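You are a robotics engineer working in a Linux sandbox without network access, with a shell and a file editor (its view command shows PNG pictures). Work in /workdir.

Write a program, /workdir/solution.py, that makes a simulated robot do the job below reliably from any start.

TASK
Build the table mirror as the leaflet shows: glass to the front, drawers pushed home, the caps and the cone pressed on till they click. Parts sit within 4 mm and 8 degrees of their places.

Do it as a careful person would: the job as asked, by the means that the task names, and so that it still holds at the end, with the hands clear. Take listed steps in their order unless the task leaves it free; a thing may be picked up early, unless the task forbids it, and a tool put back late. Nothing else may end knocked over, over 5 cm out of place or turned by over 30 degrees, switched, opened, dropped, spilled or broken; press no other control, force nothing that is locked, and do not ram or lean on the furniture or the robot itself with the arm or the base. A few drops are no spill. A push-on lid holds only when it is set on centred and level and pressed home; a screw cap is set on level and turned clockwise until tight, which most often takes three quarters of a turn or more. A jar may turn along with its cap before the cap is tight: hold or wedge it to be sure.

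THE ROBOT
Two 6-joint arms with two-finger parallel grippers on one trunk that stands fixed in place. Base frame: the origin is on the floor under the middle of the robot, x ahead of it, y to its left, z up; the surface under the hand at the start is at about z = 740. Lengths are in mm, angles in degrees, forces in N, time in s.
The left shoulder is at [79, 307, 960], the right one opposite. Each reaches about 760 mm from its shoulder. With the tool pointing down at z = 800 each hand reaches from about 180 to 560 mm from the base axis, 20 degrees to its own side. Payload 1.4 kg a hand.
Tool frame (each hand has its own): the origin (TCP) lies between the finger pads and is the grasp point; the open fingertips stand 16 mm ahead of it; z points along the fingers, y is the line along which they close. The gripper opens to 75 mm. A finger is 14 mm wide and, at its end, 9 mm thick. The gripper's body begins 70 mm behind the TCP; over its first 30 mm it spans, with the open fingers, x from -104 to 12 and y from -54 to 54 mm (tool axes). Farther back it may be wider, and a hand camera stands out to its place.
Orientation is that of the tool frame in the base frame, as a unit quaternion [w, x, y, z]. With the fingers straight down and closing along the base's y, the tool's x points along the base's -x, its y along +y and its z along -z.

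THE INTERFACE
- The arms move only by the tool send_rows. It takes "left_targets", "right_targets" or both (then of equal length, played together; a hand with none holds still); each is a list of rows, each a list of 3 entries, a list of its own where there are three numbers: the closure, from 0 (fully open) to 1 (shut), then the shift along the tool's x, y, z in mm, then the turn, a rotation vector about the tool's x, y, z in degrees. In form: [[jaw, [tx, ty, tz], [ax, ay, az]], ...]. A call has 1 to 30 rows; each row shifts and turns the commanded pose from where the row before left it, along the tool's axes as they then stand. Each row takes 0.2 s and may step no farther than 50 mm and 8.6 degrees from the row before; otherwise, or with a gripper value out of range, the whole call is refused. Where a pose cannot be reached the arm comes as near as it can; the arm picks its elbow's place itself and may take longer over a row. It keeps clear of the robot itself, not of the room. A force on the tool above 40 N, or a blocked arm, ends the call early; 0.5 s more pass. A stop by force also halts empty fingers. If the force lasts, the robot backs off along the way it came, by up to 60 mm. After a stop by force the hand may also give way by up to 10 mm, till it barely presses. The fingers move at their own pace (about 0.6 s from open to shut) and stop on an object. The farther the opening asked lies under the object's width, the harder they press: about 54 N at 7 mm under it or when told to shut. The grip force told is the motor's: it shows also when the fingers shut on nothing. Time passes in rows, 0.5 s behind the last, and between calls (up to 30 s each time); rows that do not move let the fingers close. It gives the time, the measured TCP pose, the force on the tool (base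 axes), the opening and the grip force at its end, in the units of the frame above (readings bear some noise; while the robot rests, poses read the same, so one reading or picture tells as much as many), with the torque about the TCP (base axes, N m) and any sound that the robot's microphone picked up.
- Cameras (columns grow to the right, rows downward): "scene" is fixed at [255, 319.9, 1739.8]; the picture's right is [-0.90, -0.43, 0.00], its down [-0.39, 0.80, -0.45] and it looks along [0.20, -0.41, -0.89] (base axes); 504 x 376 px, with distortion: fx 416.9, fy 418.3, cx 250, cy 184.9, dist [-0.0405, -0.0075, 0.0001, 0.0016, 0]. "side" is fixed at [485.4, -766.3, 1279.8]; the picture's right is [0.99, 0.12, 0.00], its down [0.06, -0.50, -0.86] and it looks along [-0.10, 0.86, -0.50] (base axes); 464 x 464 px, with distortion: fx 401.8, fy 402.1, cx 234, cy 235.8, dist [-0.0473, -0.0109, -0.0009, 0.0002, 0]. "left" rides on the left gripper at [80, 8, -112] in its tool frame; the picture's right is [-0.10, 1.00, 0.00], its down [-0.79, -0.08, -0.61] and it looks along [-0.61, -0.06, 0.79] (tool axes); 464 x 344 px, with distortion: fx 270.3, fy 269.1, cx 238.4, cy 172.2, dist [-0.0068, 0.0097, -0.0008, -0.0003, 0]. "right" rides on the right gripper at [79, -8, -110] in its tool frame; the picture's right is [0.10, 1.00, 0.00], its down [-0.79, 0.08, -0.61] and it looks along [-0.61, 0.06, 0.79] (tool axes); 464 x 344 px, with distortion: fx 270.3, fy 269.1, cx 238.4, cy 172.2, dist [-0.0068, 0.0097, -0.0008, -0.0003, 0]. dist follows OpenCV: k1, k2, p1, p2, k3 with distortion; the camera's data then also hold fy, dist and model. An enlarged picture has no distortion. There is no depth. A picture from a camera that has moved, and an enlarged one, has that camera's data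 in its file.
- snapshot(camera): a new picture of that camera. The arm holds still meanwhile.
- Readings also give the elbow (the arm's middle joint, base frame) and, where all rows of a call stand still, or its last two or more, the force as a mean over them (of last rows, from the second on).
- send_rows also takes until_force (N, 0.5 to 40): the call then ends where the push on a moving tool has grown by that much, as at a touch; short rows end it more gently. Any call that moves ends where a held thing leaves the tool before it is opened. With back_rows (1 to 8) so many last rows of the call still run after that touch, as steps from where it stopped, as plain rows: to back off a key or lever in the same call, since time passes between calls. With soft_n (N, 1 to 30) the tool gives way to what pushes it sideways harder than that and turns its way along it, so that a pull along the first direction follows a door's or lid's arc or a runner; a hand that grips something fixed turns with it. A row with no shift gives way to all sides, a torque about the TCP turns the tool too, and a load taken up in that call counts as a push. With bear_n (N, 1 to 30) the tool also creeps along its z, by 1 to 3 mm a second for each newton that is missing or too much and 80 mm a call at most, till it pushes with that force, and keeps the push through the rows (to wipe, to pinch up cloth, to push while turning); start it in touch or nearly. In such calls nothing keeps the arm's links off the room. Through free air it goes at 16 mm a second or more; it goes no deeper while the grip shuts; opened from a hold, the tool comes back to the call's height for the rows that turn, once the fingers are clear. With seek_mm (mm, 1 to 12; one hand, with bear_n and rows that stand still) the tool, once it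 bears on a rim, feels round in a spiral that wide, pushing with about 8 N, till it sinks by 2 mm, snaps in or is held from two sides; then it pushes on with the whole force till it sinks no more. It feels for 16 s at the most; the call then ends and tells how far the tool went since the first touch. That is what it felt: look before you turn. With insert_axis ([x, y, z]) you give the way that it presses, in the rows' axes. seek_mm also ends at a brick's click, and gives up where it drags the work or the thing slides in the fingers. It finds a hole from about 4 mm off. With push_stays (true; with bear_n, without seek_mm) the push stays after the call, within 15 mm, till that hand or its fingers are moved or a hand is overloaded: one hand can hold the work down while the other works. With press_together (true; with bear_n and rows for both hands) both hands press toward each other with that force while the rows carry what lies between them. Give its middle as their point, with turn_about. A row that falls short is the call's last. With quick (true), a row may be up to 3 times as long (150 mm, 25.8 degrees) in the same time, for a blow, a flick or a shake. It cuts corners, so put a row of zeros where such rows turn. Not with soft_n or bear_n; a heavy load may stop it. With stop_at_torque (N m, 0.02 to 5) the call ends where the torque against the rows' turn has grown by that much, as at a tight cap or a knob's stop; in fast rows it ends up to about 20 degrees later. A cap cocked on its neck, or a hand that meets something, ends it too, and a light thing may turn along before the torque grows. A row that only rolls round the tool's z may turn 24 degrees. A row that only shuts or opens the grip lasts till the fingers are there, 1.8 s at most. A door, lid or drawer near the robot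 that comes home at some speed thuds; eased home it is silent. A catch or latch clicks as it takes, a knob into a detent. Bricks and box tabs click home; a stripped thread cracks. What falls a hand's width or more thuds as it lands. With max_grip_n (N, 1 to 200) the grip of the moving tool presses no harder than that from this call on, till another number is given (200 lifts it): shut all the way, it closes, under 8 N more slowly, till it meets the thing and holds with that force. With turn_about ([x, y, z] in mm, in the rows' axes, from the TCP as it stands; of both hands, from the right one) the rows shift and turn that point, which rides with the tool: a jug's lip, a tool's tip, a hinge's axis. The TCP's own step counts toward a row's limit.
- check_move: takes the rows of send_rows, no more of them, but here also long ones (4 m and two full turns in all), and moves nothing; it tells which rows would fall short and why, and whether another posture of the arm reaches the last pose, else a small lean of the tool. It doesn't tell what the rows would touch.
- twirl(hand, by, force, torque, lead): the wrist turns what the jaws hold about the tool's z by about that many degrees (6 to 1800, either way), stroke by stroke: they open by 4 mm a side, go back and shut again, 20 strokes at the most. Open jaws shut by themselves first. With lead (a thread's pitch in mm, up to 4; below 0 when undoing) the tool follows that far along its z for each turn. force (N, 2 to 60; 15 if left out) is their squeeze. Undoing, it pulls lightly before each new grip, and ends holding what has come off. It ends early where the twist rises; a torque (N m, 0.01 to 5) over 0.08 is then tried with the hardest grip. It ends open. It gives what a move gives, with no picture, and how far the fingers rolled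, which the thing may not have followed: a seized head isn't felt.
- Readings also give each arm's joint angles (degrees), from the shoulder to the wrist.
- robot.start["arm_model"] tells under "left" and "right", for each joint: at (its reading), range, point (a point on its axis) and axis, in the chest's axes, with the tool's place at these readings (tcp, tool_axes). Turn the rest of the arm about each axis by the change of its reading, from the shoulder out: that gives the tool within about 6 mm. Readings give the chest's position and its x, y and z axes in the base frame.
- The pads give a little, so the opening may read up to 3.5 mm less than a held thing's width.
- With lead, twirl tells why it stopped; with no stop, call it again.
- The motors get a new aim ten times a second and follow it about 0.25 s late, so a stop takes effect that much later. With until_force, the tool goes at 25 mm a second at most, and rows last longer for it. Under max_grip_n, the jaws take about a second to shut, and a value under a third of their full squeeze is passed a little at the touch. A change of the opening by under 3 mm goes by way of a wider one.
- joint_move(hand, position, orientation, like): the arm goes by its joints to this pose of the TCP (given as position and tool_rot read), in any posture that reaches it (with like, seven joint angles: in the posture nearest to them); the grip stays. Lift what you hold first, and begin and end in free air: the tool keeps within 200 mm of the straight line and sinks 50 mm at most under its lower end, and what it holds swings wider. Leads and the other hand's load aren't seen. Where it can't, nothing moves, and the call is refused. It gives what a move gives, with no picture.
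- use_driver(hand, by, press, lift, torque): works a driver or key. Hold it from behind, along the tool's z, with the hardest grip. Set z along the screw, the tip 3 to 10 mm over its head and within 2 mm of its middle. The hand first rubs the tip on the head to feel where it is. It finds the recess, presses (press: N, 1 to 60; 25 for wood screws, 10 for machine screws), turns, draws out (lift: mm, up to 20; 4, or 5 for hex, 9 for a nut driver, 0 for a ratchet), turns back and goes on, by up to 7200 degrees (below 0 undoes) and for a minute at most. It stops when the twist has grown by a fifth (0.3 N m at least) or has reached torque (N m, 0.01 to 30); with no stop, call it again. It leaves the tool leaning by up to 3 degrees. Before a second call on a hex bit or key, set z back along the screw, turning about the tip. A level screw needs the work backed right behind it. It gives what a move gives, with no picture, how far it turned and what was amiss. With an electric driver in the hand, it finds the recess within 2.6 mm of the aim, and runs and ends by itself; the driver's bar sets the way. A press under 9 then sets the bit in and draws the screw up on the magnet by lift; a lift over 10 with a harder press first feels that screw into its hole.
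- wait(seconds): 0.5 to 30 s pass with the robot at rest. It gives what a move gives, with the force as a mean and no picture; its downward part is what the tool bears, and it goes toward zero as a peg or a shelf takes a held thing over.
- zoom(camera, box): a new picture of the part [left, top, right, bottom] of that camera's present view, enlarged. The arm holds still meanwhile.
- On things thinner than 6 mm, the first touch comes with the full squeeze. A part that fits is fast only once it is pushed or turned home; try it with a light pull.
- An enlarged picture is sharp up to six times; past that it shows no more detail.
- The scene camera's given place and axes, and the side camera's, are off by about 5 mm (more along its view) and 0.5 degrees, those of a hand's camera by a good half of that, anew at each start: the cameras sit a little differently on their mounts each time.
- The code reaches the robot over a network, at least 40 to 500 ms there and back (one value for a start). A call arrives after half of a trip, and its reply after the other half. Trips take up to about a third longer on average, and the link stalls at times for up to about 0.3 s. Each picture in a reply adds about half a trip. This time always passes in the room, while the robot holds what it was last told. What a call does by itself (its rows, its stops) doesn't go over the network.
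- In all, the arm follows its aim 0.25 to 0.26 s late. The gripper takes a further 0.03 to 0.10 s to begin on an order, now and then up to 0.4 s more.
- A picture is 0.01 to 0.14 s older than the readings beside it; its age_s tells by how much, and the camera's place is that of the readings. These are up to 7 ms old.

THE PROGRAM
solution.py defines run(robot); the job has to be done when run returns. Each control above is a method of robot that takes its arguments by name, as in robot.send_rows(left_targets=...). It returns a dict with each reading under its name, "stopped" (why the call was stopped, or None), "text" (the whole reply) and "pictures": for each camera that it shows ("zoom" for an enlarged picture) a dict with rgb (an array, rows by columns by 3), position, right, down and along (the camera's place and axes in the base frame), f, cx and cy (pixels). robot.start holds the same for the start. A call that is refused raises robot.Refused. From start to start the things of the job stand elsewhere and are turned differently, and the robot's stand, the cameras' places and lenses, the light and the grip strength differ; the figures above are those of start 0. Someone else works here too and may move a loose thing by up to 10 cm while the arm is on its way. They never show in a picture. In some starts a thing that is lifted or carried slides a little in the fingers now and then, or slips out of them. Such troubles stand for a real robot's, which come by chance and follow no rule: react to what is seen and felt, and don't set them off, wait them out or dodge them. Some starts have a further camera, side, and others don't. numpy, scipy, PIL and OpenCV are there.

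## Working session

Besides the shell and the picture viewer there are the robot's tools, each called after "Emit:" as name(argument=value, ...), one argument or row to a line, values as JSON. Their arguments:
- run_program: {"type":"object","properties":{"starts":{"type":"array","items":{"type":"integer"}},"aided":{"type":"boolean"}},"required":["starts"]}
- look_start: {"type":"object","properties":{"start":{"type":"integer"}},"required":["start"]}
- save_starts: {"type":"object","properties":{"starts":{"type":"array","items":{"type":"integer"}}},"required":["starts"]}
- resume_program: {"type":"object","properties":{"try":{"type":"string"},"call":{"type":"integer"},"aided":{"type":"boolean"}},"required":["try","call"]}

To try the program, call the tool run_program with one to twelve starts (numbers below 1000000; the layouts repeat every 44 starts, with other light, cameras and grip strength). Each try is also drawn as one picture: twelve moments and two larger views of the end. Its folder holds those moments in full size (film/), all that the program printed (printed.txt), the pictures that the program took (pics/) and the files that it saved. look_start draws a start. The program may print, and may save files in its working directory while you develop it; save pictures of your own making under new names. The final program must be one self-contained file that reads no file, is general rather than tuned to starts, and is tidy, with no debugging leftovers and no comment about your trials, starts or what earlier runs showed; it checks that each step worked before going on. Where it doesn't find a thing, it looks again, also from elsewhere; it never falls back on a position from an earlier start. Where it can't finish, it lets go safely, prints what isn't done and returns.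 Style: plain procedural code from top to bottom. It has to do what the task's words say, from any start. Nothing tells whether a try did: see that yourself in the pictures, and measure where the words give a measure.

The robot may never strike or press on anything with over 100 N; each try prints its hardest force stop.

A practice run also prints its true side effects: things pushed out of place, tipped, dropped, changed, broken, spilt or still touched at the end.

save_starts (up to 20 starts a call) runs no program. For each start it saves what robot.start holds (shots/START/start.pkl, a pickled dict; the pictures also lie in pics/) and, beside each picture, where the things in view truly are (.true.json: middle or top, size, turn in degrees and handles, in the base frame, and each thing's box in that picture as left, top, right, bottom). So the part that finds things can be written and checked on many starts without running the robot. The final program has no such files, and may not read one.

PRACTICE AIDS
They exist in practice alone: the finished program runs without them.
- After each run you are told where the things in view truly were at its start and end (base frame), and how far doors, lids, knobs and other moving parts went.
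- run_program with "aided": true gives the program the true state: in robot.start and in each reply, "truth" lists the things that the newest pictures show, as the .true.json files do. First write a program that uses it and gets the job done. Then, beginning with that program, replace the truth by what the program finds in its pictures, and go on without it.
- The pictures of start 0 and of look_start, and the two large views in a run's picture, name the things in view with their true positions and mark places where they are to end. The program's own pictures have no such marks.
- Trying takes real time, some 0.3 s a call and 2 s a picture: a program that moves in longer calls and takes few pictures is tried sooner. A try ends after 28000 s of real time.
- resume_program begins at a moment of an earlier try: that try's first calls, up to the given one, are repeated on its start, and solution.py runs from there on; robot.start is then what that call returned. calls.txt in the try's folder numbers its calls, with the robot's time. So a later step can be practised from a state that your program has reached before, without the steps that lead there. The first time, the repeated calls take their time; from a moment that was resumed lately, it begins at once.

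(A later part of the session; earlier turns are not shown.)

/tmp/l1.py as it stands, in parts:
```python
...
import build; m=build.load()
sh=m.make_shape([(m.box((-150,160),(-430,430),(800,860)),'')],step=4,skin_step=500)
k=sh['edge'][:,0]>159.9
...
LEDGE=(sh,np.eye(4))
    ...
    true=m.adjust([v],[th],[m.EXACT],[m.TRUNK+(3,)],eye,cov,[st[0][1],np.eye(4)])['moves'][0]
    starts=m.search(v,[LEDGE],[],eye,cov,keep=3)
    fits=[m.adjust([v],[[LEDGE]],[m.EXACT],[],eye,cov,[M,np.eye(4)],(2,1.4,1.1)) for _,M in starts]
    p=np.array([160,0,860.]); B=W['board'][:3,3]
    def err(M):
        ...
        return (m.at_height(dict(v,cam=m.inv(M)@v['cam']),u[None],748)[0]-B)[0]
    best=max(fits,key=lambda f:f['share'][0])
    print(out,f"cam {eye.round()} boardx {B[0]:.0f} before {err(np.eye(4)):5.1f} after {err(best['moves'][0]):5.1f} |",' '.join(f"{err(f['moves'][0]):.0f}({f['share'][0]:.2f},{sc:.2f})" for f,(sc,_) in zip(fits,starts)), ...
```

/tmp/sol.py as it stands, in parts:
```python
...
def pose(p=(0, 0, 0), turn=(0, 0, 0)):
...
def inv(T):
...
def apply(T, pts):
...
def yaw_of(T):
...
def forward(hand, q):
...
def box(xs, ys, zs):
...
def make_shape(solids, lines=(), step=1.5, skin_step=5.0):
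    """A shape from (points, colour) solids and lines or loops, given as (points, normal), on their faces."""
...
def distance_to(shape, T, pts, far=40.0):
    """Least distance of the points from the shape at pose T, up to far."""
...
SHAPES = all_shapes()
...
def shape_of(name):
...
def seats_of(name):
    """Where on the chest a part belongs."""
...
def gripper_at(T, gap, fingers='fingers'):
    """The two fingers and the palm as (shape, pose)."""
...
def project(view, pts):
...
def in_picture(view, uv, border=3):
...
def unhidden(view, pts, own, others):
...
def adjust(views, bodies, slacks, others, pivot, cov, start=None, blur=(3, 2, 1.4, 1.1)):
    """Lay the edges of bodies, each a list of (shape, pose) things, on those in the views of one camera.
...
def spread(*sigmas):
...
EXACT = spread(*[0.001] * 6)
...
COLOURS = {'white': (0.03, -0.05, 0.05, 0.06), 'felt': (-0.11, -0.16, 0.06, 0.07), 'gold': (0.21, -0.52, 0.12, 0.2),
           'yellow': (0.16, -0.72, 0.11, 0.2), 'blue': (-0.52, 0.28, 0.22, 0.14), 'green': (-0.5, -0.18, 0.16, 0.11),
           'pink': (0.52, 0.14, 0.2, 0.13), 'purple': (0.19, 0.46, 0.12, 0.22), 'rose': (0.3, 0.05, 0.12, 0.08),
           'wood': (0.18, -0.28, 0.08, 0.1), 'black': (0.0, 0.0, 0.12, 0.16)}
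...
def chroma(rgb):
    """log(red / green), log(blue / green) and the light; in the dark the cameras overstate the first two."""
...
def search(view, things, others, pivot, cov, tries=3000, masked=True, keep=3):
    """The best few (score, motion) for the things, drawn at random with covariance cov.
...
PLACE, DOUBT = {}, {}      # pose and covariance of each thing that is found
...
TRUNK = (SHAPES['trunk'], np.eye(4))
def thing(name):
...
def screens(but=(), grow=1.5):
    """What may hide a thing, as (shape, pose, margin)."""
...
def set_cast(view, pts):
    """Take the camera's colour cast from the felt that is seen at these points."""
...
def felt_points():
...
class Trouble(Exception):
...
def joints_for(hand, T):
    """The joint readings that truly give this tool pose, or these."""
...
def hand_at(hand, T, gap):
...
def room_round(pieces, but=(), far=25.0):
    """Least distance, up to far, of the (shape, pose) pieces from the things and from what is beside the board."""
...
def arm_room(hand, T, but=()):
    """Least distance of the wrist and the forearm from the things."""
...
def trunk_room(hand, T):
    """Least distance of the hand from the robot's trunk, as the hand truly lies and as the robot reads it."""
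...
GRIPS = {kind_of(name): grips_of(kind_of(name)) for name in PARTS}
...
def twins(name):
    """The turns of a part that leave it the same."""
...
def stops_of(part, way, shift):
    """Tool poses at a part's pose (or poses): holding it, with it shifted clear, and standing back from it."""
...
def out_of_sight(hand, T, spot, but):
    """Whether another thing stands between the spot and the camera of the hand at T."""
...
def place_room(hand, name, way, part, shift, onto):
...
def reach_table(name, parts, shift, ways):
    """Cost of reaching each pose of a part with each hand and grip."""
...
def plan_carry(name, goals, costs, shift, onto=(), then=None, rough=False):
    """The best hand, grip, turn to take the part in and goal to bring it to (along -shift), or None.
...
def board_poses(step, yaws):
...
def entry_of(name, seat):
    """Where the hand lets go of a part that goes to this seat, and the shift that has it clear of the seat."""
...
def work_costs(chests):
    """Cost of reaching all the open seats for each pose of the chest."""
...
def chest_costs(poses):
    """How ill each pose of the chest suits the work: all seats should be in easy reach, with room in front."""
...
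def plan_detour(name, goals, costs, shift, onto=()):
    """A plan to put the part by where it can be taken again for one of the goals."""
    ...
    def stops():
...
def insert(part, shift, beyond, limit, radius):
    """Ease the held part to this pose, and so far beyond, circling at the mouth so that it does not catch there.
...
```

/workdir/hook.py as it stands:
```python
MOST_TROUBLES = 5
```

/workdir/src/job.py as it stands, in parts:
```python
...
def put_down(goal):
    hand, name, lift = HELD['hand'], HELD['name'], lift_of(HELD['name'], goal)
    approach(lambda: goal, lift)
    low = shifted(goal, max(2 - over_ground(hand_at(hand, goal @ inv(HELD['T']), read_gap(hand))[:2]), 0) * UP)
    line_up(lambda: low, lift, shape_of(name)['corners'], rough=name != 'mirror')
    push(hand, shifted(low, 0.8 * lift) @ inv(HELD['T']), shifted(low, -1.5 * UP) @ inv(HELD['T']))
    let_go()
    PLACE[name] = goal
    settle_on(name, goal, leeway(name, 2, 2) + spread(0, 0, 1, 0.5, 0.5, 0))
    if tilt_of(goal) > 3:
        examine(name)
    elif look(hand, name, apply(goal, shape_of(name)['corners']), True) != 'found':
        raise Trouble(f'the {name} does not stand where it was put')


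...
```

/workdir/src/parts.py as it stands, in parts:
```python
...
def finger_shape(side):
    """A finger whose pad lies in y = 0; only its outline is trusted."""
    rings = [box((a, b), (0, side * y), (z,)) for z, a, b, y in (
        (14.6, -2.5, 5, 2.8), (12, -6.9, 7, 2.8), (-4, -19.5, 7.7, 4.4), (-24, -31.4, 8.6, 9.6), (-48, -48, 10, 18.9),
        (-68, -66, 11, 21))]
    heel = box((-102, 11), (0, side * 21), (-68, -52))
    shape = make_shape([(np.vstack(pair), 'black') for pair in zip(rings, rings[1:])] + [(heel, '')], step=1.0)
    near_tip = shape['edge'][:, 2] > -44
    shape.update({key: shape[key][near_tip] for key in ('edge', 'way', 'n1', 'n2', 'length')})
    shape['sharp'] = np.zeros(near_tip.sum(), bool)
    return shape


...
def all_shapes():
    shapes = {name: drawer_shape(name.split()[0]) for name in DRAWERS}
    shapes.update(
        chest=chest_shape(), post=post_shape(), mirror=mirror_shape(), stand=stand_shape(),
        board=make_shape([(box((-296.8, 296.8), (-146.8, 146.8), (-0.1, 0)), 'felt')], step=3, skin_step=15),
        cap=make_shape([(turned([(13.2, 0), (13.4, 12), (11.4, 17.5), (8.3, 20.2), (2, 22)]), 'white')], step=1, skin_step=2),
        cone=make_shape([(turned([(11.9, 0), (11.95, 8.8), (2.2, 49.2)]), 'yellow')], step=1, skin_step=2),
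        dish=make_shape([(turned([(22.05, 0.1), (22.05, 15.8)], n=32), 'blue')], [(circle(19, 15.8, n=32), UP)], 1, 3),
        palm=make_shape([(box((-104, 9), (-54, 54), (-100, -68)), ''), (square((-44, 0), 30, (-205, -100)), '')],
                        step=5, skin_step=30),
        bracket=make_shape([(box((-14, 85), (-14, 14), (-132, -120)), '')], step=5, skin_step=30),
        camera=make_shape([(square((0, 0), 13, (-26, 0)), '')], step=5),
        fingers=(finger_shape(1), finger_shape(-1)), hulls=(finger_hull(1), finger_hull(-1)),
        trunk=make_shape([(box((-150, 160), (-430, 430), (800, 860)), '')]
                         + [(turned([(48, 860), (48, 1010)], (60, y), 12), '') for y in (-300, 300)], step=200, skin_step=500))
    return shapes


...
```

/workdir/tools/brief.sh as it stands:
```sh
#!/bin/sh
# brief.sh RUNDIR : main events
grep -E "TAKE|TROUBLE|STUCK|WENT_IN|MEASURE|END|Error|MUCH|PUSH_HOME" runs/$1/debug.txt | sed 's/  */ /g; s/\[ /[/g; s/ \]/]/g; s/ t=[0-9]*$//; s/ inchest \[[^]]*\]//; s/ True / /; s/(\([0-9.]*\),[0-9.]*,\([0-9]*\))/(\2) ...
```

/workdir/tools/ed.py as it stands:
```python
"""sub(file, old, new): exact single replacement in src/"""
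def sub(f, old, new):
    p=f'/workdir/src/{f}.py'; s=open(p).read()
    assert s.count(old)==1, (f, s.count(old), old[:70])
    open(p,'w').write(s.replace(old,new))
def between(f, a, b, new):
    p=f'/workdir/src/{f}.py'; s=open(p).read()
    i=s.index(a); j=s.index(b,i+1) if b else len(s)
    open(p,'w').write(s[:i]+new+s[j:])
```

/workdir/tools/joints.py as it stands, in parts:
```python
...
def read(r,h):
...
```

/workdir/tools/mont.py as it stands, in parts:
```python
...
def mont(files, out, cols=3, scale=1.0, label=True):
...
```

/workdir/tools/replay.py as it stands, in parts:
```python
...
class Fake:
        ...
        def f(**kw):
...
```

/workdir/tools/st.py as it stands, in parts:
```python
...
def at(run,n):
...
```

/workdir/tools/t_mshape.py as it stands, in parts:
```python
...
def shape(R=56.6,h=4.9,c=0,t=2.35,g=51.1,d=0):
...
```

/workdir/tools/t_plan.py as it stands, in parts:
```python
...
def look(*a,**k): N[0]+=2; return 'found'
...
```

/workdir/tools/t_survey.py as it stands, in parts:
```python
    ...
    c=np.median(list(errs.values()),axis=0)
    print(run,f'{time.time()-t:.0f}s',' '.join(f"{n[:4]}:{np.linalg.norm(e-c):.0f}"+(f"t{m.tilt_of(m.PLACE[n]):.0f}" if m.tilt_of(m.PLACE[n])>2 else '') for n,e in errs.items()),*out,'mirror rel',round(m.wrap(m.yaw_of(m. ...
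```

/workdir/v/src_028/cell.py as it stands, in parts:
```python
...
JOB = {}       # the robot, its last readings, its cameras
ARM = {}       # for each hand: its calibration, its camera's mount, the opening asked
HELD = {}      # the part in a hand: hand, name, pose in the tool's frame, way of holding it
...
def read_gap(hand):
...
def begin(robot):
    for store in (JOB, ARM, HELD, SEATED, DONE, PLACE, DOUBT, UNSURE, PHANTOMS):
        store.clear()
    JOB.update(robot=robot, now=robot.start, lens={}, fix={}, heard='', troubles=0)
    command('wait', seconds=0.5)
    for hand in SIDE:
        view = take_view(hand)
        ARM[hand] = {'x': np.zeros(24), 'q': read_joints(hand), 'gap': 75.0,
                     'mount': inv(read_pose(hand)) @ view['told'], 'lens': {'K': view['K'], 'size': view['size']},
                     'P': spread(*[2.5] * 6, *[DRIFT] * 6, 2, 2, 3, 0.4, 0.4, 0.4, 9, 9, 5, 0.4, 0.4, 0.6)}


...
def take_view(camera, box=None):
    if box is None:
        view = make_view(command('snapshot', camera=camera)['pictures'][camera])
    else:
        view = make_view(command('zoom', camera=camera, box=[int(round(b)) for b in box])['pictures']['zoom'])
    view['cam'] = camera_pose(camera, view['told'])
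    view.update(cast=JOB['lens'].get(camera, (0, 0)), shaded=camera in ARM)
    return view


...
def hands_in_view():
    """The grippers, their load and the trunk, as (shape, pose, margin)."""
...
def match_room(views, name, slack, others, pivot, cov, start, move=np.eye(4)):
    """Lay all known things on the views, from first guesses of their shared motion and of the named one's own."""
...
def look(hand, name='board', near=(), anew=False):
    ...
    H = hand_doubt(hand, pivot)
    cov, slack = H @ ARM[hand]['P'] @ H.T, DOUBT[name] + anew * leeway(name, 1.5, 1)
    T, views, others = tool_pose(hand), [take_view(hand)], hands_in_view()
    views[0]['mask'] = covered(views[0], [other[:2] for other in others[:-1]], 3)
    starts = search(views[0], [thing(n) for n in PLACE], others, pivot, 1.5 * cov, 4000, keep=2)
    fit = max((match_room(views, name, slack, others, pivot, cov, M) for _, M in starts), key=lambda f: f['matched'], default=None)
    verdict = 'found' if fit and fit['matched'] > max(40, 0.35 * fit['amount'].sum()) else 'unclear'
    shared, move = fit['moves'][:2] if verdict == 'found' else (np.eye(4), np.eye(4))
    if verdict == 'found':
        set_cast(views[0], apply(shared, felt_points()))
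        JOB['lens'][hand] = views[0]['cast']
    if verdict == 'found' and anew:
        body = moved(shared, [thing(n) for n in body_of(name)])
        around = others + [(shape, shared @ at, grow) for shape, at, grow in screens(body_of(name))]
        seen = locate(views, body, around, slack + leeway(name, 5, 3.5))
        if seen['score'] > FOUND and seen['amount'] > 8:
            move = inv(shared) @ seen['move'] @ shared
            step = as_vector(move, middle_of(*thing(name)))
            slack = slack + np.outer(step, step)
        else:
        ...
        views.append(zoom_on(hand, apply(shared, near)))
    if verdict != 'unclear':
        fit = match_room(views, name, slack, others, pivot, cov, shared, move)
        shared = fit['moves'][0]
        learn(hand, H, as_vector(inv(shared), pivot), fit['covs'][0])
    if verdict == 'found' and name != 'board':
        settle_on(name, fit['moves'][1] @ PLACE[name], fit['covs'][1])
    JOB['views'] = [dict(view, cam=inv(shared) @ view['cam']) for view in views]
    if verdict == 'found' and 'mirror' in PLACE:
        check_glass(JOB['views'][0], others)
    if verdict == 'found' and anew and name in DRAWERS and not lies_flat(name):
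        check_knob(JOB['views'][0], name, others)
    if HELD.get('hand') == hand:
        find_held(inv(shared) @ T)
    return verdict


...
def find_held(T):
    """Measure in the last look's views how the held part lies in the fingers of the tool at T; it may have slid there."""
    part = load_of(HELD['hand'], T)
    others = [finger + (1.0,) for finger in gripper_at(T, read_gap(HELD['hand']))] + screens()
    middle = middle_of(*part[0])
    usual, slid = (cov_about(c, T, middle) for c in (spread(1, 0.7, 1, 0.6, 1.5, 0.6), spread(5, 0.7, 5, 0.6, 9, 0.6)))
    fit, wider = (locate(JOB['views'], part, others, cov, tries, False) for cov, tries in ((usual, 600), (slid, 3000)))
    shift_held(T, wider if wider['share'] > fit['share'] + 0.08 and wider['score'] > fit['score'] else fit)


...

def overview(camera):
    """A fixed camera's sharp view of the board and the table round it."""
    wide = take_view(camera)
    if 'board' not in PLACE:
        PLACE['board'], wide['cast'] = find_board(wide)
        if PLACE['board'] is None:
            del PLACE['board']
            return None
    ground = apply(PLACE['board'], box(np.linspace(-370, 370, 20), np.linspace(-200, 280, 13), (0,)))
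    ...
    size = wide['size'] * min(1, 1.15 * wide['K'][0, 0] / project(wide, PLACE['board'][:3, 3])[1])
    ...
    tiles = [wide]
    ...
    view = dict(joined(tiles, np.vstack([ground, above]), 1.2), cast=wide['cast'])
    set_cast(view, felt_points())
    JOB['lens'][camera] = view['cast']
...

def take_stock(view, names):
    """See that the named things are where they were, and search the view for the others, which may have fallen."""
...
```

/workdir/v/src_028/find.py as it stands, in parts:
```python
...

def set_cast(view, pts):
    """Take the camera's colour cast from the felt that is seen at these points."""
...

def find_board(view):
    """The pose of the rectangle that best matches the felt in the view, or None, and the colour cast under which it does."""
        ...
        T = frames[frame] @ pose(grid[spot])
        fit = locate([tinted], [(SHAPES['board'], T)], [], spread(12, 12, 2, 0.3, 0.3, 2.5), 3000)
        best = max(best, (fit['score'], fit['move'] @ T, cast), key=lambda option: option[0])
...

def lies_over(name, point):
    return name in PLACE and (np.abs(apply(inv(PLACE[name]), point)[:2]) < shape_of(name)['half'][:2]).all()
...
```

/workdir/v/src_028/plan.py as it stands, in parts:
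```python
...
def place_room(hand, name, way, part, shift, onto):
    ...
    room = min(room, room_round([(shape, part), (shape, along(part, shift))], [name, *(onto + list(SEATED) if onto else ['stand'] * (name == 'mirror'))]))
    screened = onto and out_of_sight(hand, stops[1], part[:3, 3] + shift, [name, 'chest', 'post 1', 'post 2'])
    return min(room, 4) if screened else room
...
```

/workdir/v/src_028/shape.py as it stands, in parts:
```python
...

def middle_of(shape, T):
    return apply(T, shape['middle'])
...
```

```bash
cd /workdir && python3 - <<'EOF'
s=open('/tmp/l1.py').read()
s=s.replace("(-150,160)","(-150,162.5)")
a=s.index("    starts=m.search(v,[LEDGE]"); b=s.index("    p=np.array")
s=s[:a]+"    fits=[m.adjust([v],[[LEDGE]],[m.EXACT],[],eye,cov,[m.pose((x,0,0)),np.eye(4)],(1.6,1.3,1.1)) for x in range(-18,19,6)]\n"+s[b:]
a=s.index("    best=max")
s=s[:a]+'''    sh_=lambda f:(m.apply(f['moves'][0],p)-p)[0]
    best=max(fits,key=lambda f:f['share'][0]-(sh_(f)/35)**2)
    e=err(best['moves'][0])
    print(out,f"{err(np.eye(4)):.0f}>{e:.0f}", ' '.join(f"{sh_(f):.0f}({f['share'][0]:.2f})" for f in fits) if abs(e)>6 else '',flush=True)
'''
open('/tmp/l1.py','w').write(s)
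EOF
export OMP_NUM_THREADS=1; (timeout 500 python3 /tmp/l1.py $(seq 0 19) $(seq 44 63) > /tmp/o1.txt & timeout 500 python3 /tmp/l1.py $(seq 88 107) $(seq 132 151) > /tmp/o2.txt; wait); cat /tmp/o1.txt /tmp/o2.txt | awk '{if (NF>2) printf "\n%s\n",$0; else printf "%s:%s ",$1,$2}'
```

```text
0:2>1 1:8>-0 2:7>-0 3:-1>-4 4:5>-1 5:-2>-2 6:5>0 7:-6>-2 8:-2>-3 9:-1>3 10:5>-2 11:2>2 12:-2>-0 13:9>-0 14:3>2 15:-2>-2 16:5>-3 17:-0>-1 18:4>-1 
 19 19>19 -0(0.45) -0(0.45) -0(0.45) -0(0.45) -0(0.45) 18(0.70) 18(0.70)
44:-3>2 45:7>-0 46:7>1 47:-4>-3 48:-9>-0 49:2>1 50:-6>-2 51:-2>-0 52:8>-1 53:-0>1 54:8>1 55:-2>-4 56:-2>-1 57:8>1 58:21>2 59:4>0 60:13>1 61:-5>-3 62:-2>2 63:-4>-3 88:7>2 89:2>0 90:-1>3 91:6>-1 92:6>-1 93:6>2 94:-6>-1 95:5>-2 96:-1>-1 97:-1>-2 98:-5>-2 99:1>3 100:2>-1 
101 7>-10 -17(0.11) -11(0.11) -6(0.10) 4(0.29) 6(0.34) 13(0.47) 13(0.47)
102:4>5 103:2>-5 104:-4>-2 105:1>-5 106:6>-1 107:11>-1 132:0>-2 133:0>-4 134:-8>5 135:-4>-4 136:1>-3 137:-12>-5 138:5>-0 139:3>5 140:15>0 141:6>-2 142:3>0 143:-5>-1 144:-3>1 145:-0>-2 146:2>1 147:1>-3 148:-1>-0 149:11>-1 150:-3>2 151:-5>-0 
```

```bash
cd /workdir && python3 - <<'EOF'
import sys; sys.path.insert(0,'tools')
from ed import *
# shapes
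sub('parts','''    shape = make_shape([(np.vstack(pair), 'black') for pair in zip(rings, rings[1:])] + [(heel, '')], step=1.0)
    near_tip = shape['edge'][:, 2] > -44
    shape.update({key: shape[key][near_tip] for key in ('edge', 'way', 'n1', 'n2', 'length')})
    shape['sharp'] = np.zeros(near_tip.sum(), bool)
    return shape
''','''    shape = make_shape([(np.vstack(pair), 'black') for pair in zip(rings, rings[1:])] + [(heel, '')], step=1.0)
    shape['sharp'][:] = False
    return edges_beyond(shape, 2, -44)
''')
sub('shape','''def middle_of(shape, T):''','''def edges_beyond(shape, axis, limit):
    """The shape with only those of its edges that lie beyond a limit."""
    keep = shape['edge'][:, axis] > limit
    return dict(shape, **{key: shape[key][keep] for key in ('edge', 'way', 'n1', 'n2', 'sharp', 'length')})


def middle_of(shape, T):''')
sub('parts','''        trunk=make_shape(''','''        ledge=edges_beyond(make_shape([(box((0, 162.5), (-430, 430), (800, 860)), '')], step=4, skin_step=500), 0, 162),
        trunk=make_shape(''')
between('find','def set_cast','def find_board','''def cast_seen(view, others):
    """The camera's colour cast, as the felt shows it where nothing hides it."""
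    pts = apply(PLACE['board'], box(np.linspace(-280, 280, 40), np.linspace(-130, 130, 20), (0,)))
    pts = pts[in_picture(view, project(view, pts)[0])]
    u, v = project(view, pts[unhidden(view, pts, [], others)])[0].round().astype(int).T
    a, b, light = (channel[v, u] for channel in chroma(view['rgb']))
    offs, cast = np.c_[a, b][(light > 3.7) & (light < 5.2)] - COLOURS['felt'][:2], view['cast']
    for gate in (0.13, 0.09, 0.09):
        felt = offs[(np.abs(offs - cast) < gate).all(axis=1)]
        if len(felt) > max(30, 0.25 * len(offs)):
            cast = np.median(felt, axis=0).tolist()
    return cast


''')
sub('find',"[(SHAPES['board'], T)], [], spread(12","[(SHAPES['board'], T)], [TRUNK + (15,)], spread(12")
sub('find','''def lies_over(''','''def find_ledge(view):
    """The shift at which a fixed camera's view shows the front edge of the robot's trunk."""
    ledge, cov = [[(SHAPES['ledge'], np.eye(4))]], spread(9, 0.01, 0.01, 0.01, 0.01, 0.5)
    fits = [adjust([view], ledge, [EXACT], [], np.array([160.0, 0, 860]), cov, [pose((x, 0, 0)), np.eye(4)], (1.6, 1.3, 1.1))
            for x in range(-18, 19, 6)]
    return max(fits, key=lambda fit: fit['share'][0] - (fit['moves'][0][0, 3] / 40) ** 2)['moves'][0]


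def lies_over(''')
sub('cell',"view.update(cast=JOB['lens'].get(camera, (0, 0)), shaded=camera in ARM)\n    return view\n",
"view.update(cast=np.median(JOB['casts'].get(camera, [(0, 0)]), axis=0).tolist(), shaded=camera in ARM)\n    return view\n")
sub('cell',"lens={}, fix={}","casts={}, fix={}")
sub('cell','''    if verdict == 'found':
        set_cast(views[0], apply(shared, felt_points()))
        JOB['lens'][hand] = views[0]['cast']
''','')
sub('cell','''    if verdict == 'found' and 'mirror' in PLACE:
''','''    if verdict == 'found':
        JOB['casts'].setdefault(hand, []).append(cast_seen(JOB['views'][0], hands_in_view() + screens()))
    if verdict == 'found' and 'mirror' in PLACE:
''')
between('cell',"    set_cast(view, felt_points())",'def take_stock','''    view['cast'] = cast_seen(view, [TRUNK + (15,)] + screens())
    JOB['casts'][camera] = [view['cast']]
    if camera not in JOB['fix']:
        fix_camera(camera, wide, view)
    return view


''')
sub('cell','''def overview(camera):''','''def fix_camera(camera, wide, view):
    """Correct a fixed camera's place by the known things; the first one, which finds the board, also by the trunk."""
    first, eye, cov = not JOB['fix'], view['cam'][:3, 3], spread(6, 6, 9, 0.5, 0.5, 0.5)
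    slack, others = DOUBT.get('board', spread(10, 10, 0.05, 0.02, 0.02, 2)), [TRUNK + (15,)]
    fit = max((match_room([view], 'board', slack, others, eye, cov, M)
               for _, M in search(view, [thing(name) for name in PLACE], others, eye, cov)), key=lambda f: f['matched'])
    fix = inv(fit['moves'][0])
    back = inv(find_ledge(dict(wide, cam=fix @ wide['cam']))) if first else np.eye(4)
    JOB['fix'][camera], view['cam'] = back @ fix, back @ fix @ view['cam']
    PLACE['board'], DOUBT['board'] = back @ fit['moves'][1] @ PLACE['board'], spread(0.7, 0.7, 0.1, 0.03, 0.03, 0.1)


def overview(camera):''')
sub('cell',"for finger in gripper_at(T, read_gap(HELD['hand']))] + screens()\n    middle","for finger in gripper_at(T, read_gap(HELD['hand'])) + [TRUNK]] + screens()\n    middle")
EOF
grep -n "lens'" src/*.py tools/*.py | head; cat tools/replay.py; sed -n '/^def overview/,/^def take_stock/p' src/cell.py
```

```text
src/cell.py:74:                     'mount': inv(read_pose(hand)) @ view['told'], 'lens': {'K': view['K'], 'size': view['size']},
src/cell.py:116:    return dict(ARM[hand]['lens'], cam=T @ ARM[hand]['mount'])
tools/t_plan.py:13:        m.ARM[h]={'x':np.zeros(24),'mount':M,'gap':75,'tuned':True,'lens':{'K':np.array([[270,0,238],[0,270,172],[0,0,1.]]),'size':np.array([464,344])}}
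tools/views.py:23:            v['cam']=m.camera_pose(hand,v['told']); v.update(cast=m.JOB['lens'].get(hand,(0,0)),shaded=True); views.append(v)
"""replay.py RUN_DIR : run the present sources on the recorded replies (output in /tmp/replay); import and use replay(dir, stop=N) to halt at call N"""
import sys,os,pickle,cv2; sys.path.insert(0,'/workdir/tools')
import build
class Halt(BaseException): pass
class Fake:
    class Refused(Exception): pass
    def __init__(s,d,stop): s.f=open(d+'/replies.pkl','rb'); s.start=pickle.load(s.f); s.n=0; s.stop=stop
    def __getattr__(s,name):
        def f(**kw):
            if s.n>=s.stop: raise Halt('stop')
            try: c,k,r=pickle.load(s.f)
            except EOFError: raise Halt('end of record')
            s.n+=1
            if c!=name or set(k)!=set(kw): raise Halt(f'diverged at {s.n}: {c} {list(k)} vs {name} {list(kw)}')
            for p in r['pictures'].values(): p['rgb']=cv2.imdecode(p['rgb'],1)
            return r
        return f
def replay(d,stop=10**9,old=False,patch=None):
    d=os.path.abspath(d); os.environ['REPLAY']='1'; os.makedirs('/tmp/replay',exist_ok=True)
    if old:
        import types; m=types.ModuleType('sol'); exec(compile(open(d+'/solution.py').read(),d+'/solution.py','exec'),m.__dict__)
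    else: m=build.load(True)
    os.chdir('/tmp/replay'); r=Fake(d,stop)
    if patch: patch(m)
    try: m.run(r)
    except Halt as e: print(e)
    return m,r
if __name__=='__main__': replay(sys.argv[1])
def overview(camera):
    """A fixed camera's sharp view of the board and the table round it."""
    wide = take_view(camera)
    if 'board' not in PLACE:
        PLACE['board'], wide['cast'] = find_board(wide)
        if PLACE['board'] is None:
            del PLACE['board']
            return None
    ground = apply(PLACE['board'], box(np.linspace(-370, 370, 20), np.linspace(-200, 280, 13), (0,)))
    above = apply(PLACE['board'], box((-300, 300), (-150, 150), (130,)))
    uv = project(wide, ground)[0]
    uv = uv[in_picture(wide, uv)]
    size = wide['size'] * min(1, 1.15 * wide['K'][0, 0] / project(wide, PLACE['board'][:3, 3])[1])
    counts = np.ceil((np.ptp(uv, axis=0) - 4) / (size - 4)).astype(int)
    tiles = [wide]
    for x, y, _ in box(*(np.linspace(a, b, n) for a, b, n in zip(uv.min(axis=0), uv.max(axis=0) - size, counts)), (0,)):
        corner = np.clip((x, y), 0, wide['size'] - size)
        if ((uv > corner + 6) & (uv < corner + size - 6)).all(axis=1).any():
            tiles.append(take_view(camera, np.r_[corner, corner + size]))
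    view = dict(joined(tiles, np.vstack([ground, above]), 1.2), cast=wide['cast'])
    view['cast'] = cast_seen(view, [TRUNK + (15,)] + screens())
    JOB['casts'][camera] = [view['cast']]
    if camera not in JOB['fix']:
        fix_camera(camera, wide, view)
    return view


def take_stock(view, names):
```

```bash
cd /workdir && sed -i "s/print(run,f'{time.time()-t:.0f}s',/print(run,f'{time.time()-t:.0f}s',c.round(),/" tools/t_survey.py && ls runs | grep -E "^0(2[5-7]|31)" | while read r; do [ -s runs/$r/replies.pkl ] && echo $r; done > /tmp/rl.txt; wc -l /tmp/rl.txt; export OMP_NUM_THREADS=1; (timeout 560 python3 tools/t_survey.py $(head -16 /tmp/rl.txt) > /tmp/o1.txt 2>&1 & timeout 560 python3 tools/t_survey.py $(tail -n +17 /tmp/rl.txt) > /tmp/o2.txt 2>&1; wait); cat /tmp/o1.txt /tmp/o2.txt | grep -v '^$' | sed 's/ [a-z ]*:[0-3]\b//g' | cut -c1-200
```

```text
32 /tmp/rl.txt
025_start10 5s [-0.  4.] gree:1t2 mirr:1t2 post:2t2 mirror rel 0
025_start11 4s [3. 9.] post:1t2 mirror rel 0
025_start12 4s [6. 4.] mirror rel 0
025_start2 4s [ 1. -6.] post:1t3 post:1t3 mirror rel 0
025_start4 4s [ 1. -4.] mirr:2t2 post:1t2 post:1t2 dish:1t21 mirror rel 0
025_start6 4s [1. 3.] dish:1t12 mirror rel 0
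025_start7 4s [-0. -4.] ches:3t6 post:1t3 mirror rel 0
025_start9 4s [ 2. -9.] post:2t2 post:1t2 mirror rel 0
026_start1 4s [1. 1.] post:2t5 mirror rel 0
026_start13 4s [-0. -7.] pink:5t8 mirr:1t2 post:1t4 post:0t3 dish:4t4 mirror rel 0
026_start14 5s [ 2. -2.] mirr:1t2 post:1t3 dish:2t22 mirror rel 1
026_start15 4s [-1.  1.] post:2t2 post:1t6 mirror rel 0
026_start16 4s [ -2. -13.] post:0t3 post:1t5 dish:2t10 mirror rel 0
026_start17 4s [ 0. -3.] gree:2t3 mirror rel 0
026_start18 5s [-0.  5.] pink:5t17 dish:2t2 mirror rel 0
026_start3 5s [-6.  6.] ches:3t6 mirror rel 0
027_start19 5s [-1. -1.] post:0t4 mirror rel 0
027_start46 4s [ 2. -1.] purp:13 post:1t2 mirror rel 0
027_start54 4s [ 2. -3.] gree:4t13 post:3t3 mirror rel 0
027_start55 4s [-1. -3.] mirr:0t2 mirror rel 0
027_start58 4s [ 2. -1.] post:2t2 dish:5t24 mirror rel 0
027_start60 4s [3. 0.] gree:12 post:1t2 post:2t3 mirror rel 0
numpy/_core/fromnumeric.py:3860: RuntimeWarning: Mean of empty slice.
  return _methods._mean(a, axis=axis, dtype=dtype,
numpy/_core/_methods.py:144: RuntimeWarning: invalid value encountered in scalar divide
  ret = ret.dtype.type(ret / rcount)
diverged at 8: snapshot ['camera'] vs zoom ['camera', 'box']
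027_start61 1s nan  chest MISSING green drawer MISSING pink drawer MISSING purple drawer MISSING stand MISSING mirror MISSING post 1 MISSING post 2 MISSING dish MISSING cone MISSING cap 1 MISSING cap 
027_start62 4s [1. 0.] post:0t2 dish:3t2 mirror rel 0
031_start102 4s [ 2. -3.] mirr:0t2 post:1t4 dish:3t13 mirror rel 0
031_start104 4s [ 1. -1.] dish:2t19 mirror rel 0
031_start44 4s [ 1. -1.] gree:7 pink:7 purp:6 mirr:2t2 post:2t2 mirror rel 0
031_start49 4s [-0.  5.] mirror rel 0
031_start57 4s [ 1. -5.] mirr:1t2 post:1t3 post:1t2 dish:3t26 mirror rel 0
031_start60 4s [3. 0.] gree:13 post:1t2 post:1t4 mirror rel 0
031_start61 4s [-0. -3.] gree:2t5 mirror rel 0
031_start63 5s [-1. -0.] mirr:2t4 mirror rel 0
```

```bash
cd /workdir && python3 - <<'EOF'
import sys; sys.path.insert(0,'tools')
from ed import *
sub('job',"elif look(hand, name, apply(goal, shape_of(name)['corners']), True) != 'found':","elif look(hand, name, apply(goal, shape_of(name)['corners']), True) in ('gone', 'unclear'):")
sub('plan',"screened = onto and out_of_sight(hand, stops[1], part[:3, 3] + shift, [name, 'chest', 'post 1', 'post 2'])","screened = out_of_sight(hand, stops[1], part[:3, 3] + shift, [name] + ['chest', 'post 1', 'post 2'] * bool(onto))")
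EOF
sh tools/brief.sh 031_start60 | head -60; grep -E "SET_CHEST|STOCK|PUT_DOWN" runs/031_start60/debug.txt | cut -c1-170; export OMP_NUM_THREADS=1; timeout 300 python3 tools/t_plan.py 16 60 104 148
```

```text
[33] TAKE chest right pitch 12 w 22.4 cost 18.2
[53] TAKE green left pitch 0 w 58 cost 5.5
[57] TROUBLE the green faces the other way
[65] TAKE green left pitch 0 w 58 cost 6.2
[84] green moved MUCH [1.7 -0.5 3.3 0.1 -0.6 0.2] r[0.5 0.3 50.5] err [-0. -2.3 2.6] ttilt 0
[84] TAKE green left pitch 30 w 58 cost 4.5
[100] chest moved MUCH [1. 2.9 0. 0. 0. 0.2]
[103] chest moved MUCH [-1.2 -3. 0. 0. 0. -0.2]
[105] chest moved MUCH [0.7 2.8 0. 0. 0. 0.2]
[110] WENT_IN green []
[115] chest moved MUCH [0.8 2.1 0. 0. 0. -0.6]
[115] MEASURE green 0.64(510) off [0.4 -41.6 1.4] r[1. 0.2 0.3] err [0.8 -0.6 1.5] ttilt 0
[115] PUSH_HOME green
[127] MEASURE green 0.77(54) off [-0.4 0.7 0.] r[-0. -0. -0.3] err [0.4 -0.2 0.1] ttilt 0
[127] TAKE pink left pitch 30 w 58 cost 0.1
[146] pink moved MUCH [2.5 -0. 1.2 0.1 -0.2 0.2] r[0.1 0.1 51.] err [1.9 -4.7 0.5] ttilt 0
[146] TROUBLE the pink cannot be brought to its place
[156] TAKE purple left pitch 0 w 3 cost 3.7
[159] purple moved MUCH [-1.6 2. 0.9 -0.8 -1. -0.3] r[0.7 -0.3 158.5] err [2.1 -2.1 1.4] ttilt 0
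[164] TROUBLE the left arm was stopped: stopped in row 1 (left hand): the force on the tool passed its limit at 40 N (the readings
[174] TAKE pink left pitch 30 w 58 cost 0.4
[177] pink moved MUCH [-2. -0.8 0.7 0.1 -0.7 0.5] r[0.7 0.5 50.6] err [0.7 -4.2 1.3] ttilt 0
[193] TROUBLE the pink cannot be brought to its place
[203] TAKE purple left pitch 0 w 3 cost 4.3
[212] TROUBLE the left arm was stopped: stopped in row 1 (left hand): the force on the tool passed its limit at 42 N (the readings
[222] TAKE pink left pitch 40 w 58 cost 1.3
[225] pink moved MUCH [-4.8 -0.9 -0.4 0. 0.6 0.8] r[-0.4 0.1 51.7] err [3. -5.3 0.7] ttilt 0
[241] pink moved MUCH [3.9 -0.5 1.2 0.1 0.5 0.1] r[-0.5 -0.1 51.] err [2.2 -7.3 0.5] ttilt 0
[241] TROUBLE the pink cannot be brought to its place
[257] END t=670 cpu=102
[11] STOCK missing [] chest est [324.5  38.9 785. ] y1.3 t0.0 true [307.0, 34.0, 785.0] y1.0 t0
[33] SET_CHEST t=76
[41] PUT_DOWN t=100
[65] STOCK missing [] chest est [375.3  10.  785. ] y-137.7 t0.0 true [358.0, 7.0, 785.0] y-138.0 t0
[65] SET_CHEST t=173
[73] PUT_DOWN t=202
[135] PUT_DOWN t=371
[156] STOCK missing [] chest est [375.5  10.8 785. ] y-138.4 t0.0 true [358.0, 7.0, 785.0] y-139.0 t0
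[156] SET_CHEST t=412
[174] STOCK missing [] chest est [375.4  10.6 785. ] y-138.4 t0.0 true [358.0, 7.0, 785.0] y-139.0 t0
[174] SET_CHEST t=455
[182] PUT_DOWN t=498
[203] STOCK missing [] chest est [375.5  10.6 785. ] y-138.4 t0.0 true [358.0, 7.0, 785.0] y-139.0 t0
[203] SET_CHEST t=542
[222] STOCK missing [] chest est [375.5  10.6 785. ] y-138.4 t0.0 true [358.0, 7.0, 785.0] y-139.0 t0
[222] SET_CHEST t=589
[230] PUT_DOWN t=620
[251] STOCK missing [] chest est [375.5  10.6 785. ] y-138.4 t0.0 true [358.0, 7.0, 785.0] y-139.0 t0
[257] STOCK missing [] chest est [375.5  10.6 785. ] y-138.4 t0.0 true [358.0, 7.0, 785.0] y-139.0 t0
16 dish:Rp22c3 > ches:Rp12c21 >@(397,39,-90) purp:Lp-12c8 > purp:Rp12c7 /l[.3,.0] gree:Lp-12c7 > gree:Rp12c7 /l[.3,.0] pink:Lp15c7 > pink:Lp12c7 /r[-.3,.0] cone:Rp-5c8 dish:Lp12c0 post:Lp24c0 post:Rp24c0 mirr:Rp30l0c0 cap :Rp-12c1 cap :Lp-12c1 [Trouble: the left hand has no free way] [The mirror is built.] 31s n507
60 dish:Rp22c3 > ches:Rp12c21 >@(397,39,-90) purp:Lp-12c8 > purp:Rp12c7 /l[.3,.0] gree:Lp-12c7 > gree:Rp12c7 /l[.3,.0] pink:Lp15c7 > pink:Lp12c7 /r[-.3,.0] cone:Rp-5c8 dish:Lp12c0 post:Lp24c0 post:Rp24c0 mirr:Rp30l0c0 cap :Rp-12c1 cap :Lp-12c1 [Trouble: the left hand has no free way] [The mirror is built.] 32s n507
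104 dish:Rp22c3 > ches:Rp12c21 >@(397,39,-90) purp:Lp-12c8 > purp:Rp12c7 /l[.3,.0] gree:Lp-12c7 > gree:Rp12c7 /l[.3,.0] pink:Lp15c7 > pink:Lp12c7 /r[-.3,.0] cone:Rp-5c8 dish:Lp12c0 post:Lp24c0 post:Rp24c0 mirr:Rp30l0c0 cap :Rp-12c1 cap :Lp-12c1 [Trouble: the left hand has no free way] [The mirror is built.] 26s n507
148 dish:Rp22c3 > ches:Rp12c21 >@(397,39,-90) purp:Lp-12c8 > purp:Rp12c7 /l[.3,.0] gree:Lp-12c7 > gree:Rp12c7 /l[.3,.0] pink:Lp15c7 > pink:Lp12c7 /r[-.3,.0] cone:Rp-5c8 dish:Lp12c0 post:Lp24c0 post:Rp24c0 mirr:Rp30l0c0 cap :Rp-12c1 cap :Lp-12c1 [Trouble: the left hand has no free way] [The mirror is built.] 29s n507
```

```bash
cd /workdir && ls runs/031_start60/dbg/*s.jpg; python3 - <<'EOF'
import sys,glob; sys.path.insert(0,'tools')
from mont import mont
import cv2
fs=sorted(glob.glob('runs/031_start60/dbg/*s.jpg'))
mont([cv2.imread(f) for f in (fs[0],fs[2],fs[3],fs[-1])],'v/a.png',2)
EOF
```

```text
runs/031_start60/dbg/0011s.jpg
runs/031_start60/dbg/0065s.jpg
runs/031_start60/dbg/0156s.jpg
runs/031_start60/dbg/0174s.jpg
runs/031_start60/dbg/0203s.jpg
runs/031_start60/dbg/0222s.jpg
runs/031_start60/dbg/0251s.jpg
runs/031_start60/dbg/0257s.jpg
```

View /workdir/v/a.png

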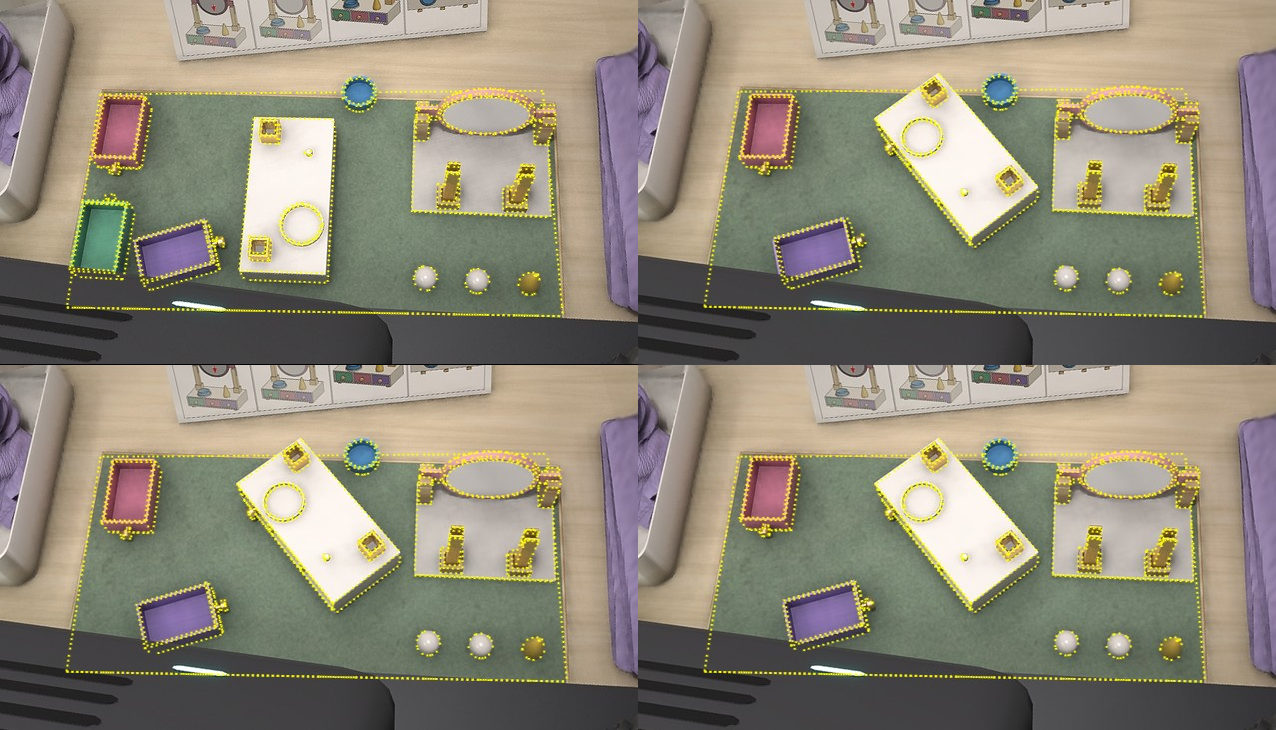

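```bash
cd /workdir && cat > /tmp/a.py <<'EOF'
import sys; sys.path.insert(0,'/workdir/tools')
from st import *
m=at('031_start60',127)
m.JOB['casts']={}
C=m.PLACE['chest']
print(C[:3,3], m.yaw_of(C))
for name in ('pink drawer','purple drawer'):
    entry,shift=m.entry_of(name,m.seats_of(name)[0])
    goals=C@entry@m.twins(name); sh=C[:3,:3]@shift
    ways=[w for w in m.GRIPS['drawer'] if w['seats']]
    print(name, m.reach_table(name,goals,sh,ways)[:,:,0])
    for h in m.SIDE:
        print(h,[round(m.place_room(h,name,w,goals[0],sh,['chest']),1) for w in ways])
    print(m.plan_carry(name,goals,0,sh,['chest']), m.plan_detour(name,goals,0,sh,['chest']))
m=at('031_start60',33)
poses=m.board_poses(12, range(-60, 61, 10)); c=m.chest_costs(poses)
for i in np.argsort(c)[:12]: print(poses[i][:2,3], round(m.yaw_of(poses[i])), round(c[i],1), m.work_costs(poses[i:i+1]))
EOF
OMP_NUM_THREADS=1 timeout 300 python3 /tmp/a.py
```

```text
[376.2  12.9 748. ] -138.34188676503345
pink drawer [[0.  0.  0.  0.  0.  0.  0.  0.  0. ]
 [0.1 0.3 0.7 1.5 2.7 5.1 inf inf inf]]
left [np.float64(-1.2), np.float64(-1.2), np.float64(-1.2), np.float64(-1.2), np.float64(-1.2), np.float64(-1.2), np.float64(-1.2), np.float64(-1.2), np.float64(-1.2)]
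right [np.float64(-1.2), np.float64(-1.2), np.float64(-1.2), np.float64(-1.2), np.float64(-1.2), np.float64(-1.2), np.float64(-1.2), np.float64(-3.2), np.float64(-4.2)]
None None
purple drawer [[0.  0.6 1.9 3.9 inf inf inf inf inf]
 [0.4 1.5 3.7 6.8 inf inf inf inf inf]]
left [np.float64(-7.3), np.float64(-10.3), np.float64(-13.9), np.float64(-17.5), np.float64(-20.8), np.float64(-24.0), np.float64(-27.4), np.float64(-29.8), np.float64(-31.7)]
right [np.float64(0.8), np.float64(-1.2), np.float64(-4.6), np.float64(-7.9), np.float64(-11.0), np.float64(-16.4), np.float64(-28.4), np.float64(-32.4), np.float64(-30.8)]
None None
[376.4  10.9] -137 18.1 [14.8]
[375.9  22.9] -137 18.3 [15.3]
[375.4  34.9] -137 18.9 [15.9]
[374.8  46.9] -137 19.6 [16.6]
[374.3  58.8] -137 20.4 [17.4]
[387.9  23.4] -117 20.6 [18.3]
[387.4  35.4] -117 20.8 [18.4]
[365.   -1.6] -27 21.5 [14.3]
[386.8  47.4] -117 21.5 [19.2]
[388.4  11.4] -117 21.7 [18.2]
[386.3  59.4] -117 22.1 [19.7]
[411.9  24.5] -77 22.3 [22.2]
```

```bash
cd /workdir && cat > /tmp/a.py <<'EOF'
import sys; sys.path.insert(0,'/workdir/tools')
from st import *
m=at('031_start60',127)
m.JOB['casts']={}
C=m.PLACE['chest']
for name in ('purple drawer',):
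    entry,shift=m.entry_of(name,m.seats_of(name)[0])
    goal=C@entry; sh=C[:3,:3]@shift
    ways=[w for w in m.GRIPS['drawer'] if w['seats']][:4]
    for h in m.SIDE:
      for w in ways:
        out=[]
        for T in m.stops_of(goal,w,sh):
            pcs=m.hand_at(h,T,68); R=m.forward(h,m.joints_for(h,T))
            out.append(f"[rr {m.room_round(pcs,[name,'chest']):.0f} arm {m.arm_room(h,T,[name]):.0f} trunk {m.trunk_room(h,T):.0f} true {[round(m.distance_to(*m.TRUNK,m.apply(a,s['probes']))) for s,a in m.hand_at(h,T,75)]} read {[round(m.distance_to(*m.TRUNK,m.apply(a,s['probes']))) for s,a in m.hand_at(h,R,75)]}]")
        print(h,w['pitch'],*out[:2])
for h in m.SIDE: print(m.ARM[h]['x'])
EOF
OMP_NUM_THREADS=1 timeout 300 python3 /tmp/a.py
```

```text
left -6 [rr 25 arm 38 trunk 24 true [40, 40, 40, 40, 40] read [40, 40, 40, 40, 37]] [rr 25 arm 38 trunk -7 true [40, 26, 31, 40, 37] read [40, 6, 11, 40, 37]]
left 0 [rr 25 arm 38 trunk 24 true [40, 40, 40, 40, 40] read [40, 39, 40, 40, 30]] [rr 25 arm 38 trunk -10 true [40, 22, 27, 40, 28] read [40, 3, 7, 40, 28]]
left 6 [rr 25 arm 38 trunk 22 true [40, 40, 40, 38, 34] read [40, 35, 38, 38, 24]] [rr 25 arm 38 trunk -14 true [40, 18, 21, 38, 18] read [40, -1, 3, 38, 19]]
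left 12 [rr 25 arm 38 trunk 16 true [40, 40, 40, 29, 24] read [40, 32, 32, 27, 16]] [rr 25 arm 38 trunk -17 true [40, 15, 16, 27, 7] read [40, -4, 0, 27, 8]]
right -6 [rr 25 arm 38 trunk 24 true [40, 40, 40, 40, 40] read [40, 40, 40, 40, 40]] [rr 25 arm 38 trunk 2 true [40, 26, 31, 40, 40] read [40, 15, 20, 40, 39]]
right 0 [rr 25 arm 38 trunk 24 true [40, 40, 40, 40, 34] read [40, 40, 40, 40, 31]] [rr 25 arm 38 trunk -1 true [40, 22, 27, 40, 32] read [40, 12, 17, 40, 30]]
right 6 [rr 25 arm 38 trunk 22 true [40, 40, 40, 38, 28] read [40, 40, 40, 36, 22]] [rr 25 arm 38 trunk -5 true [40, 18, 21, 38, 22] read [40, 8, 12, 36, 21]]
right 12 [rr 25 arm 38 trunk 13 true [40, 40, 40, 29, 19] read [40, 40, 40, 26, 13]] [rr 25 arm 38 trunk -8 true [40, 15, 16, 27, 11] read [40, 5, 8, 26, 10]]
[-1.1  0.2 -0.4  1.  -0.1  1.3  0.   0.2 -0.   0.   0.1 -0.1  0.2  0.2 -2.5  0.4 -0.  -0.  16.   0.1 -1.7  0.1 -0.6 -0.3]
[-0.4  0.6 -0.9 -1.5 -1.  -1.1  0.1  0.   0.2  0.1 -0.1  0.   0.1 -0.4 -2.  -0.3 -0.1 -0.   8.2 -0.3 -0.9 -0.  -0.2  0.2]
```

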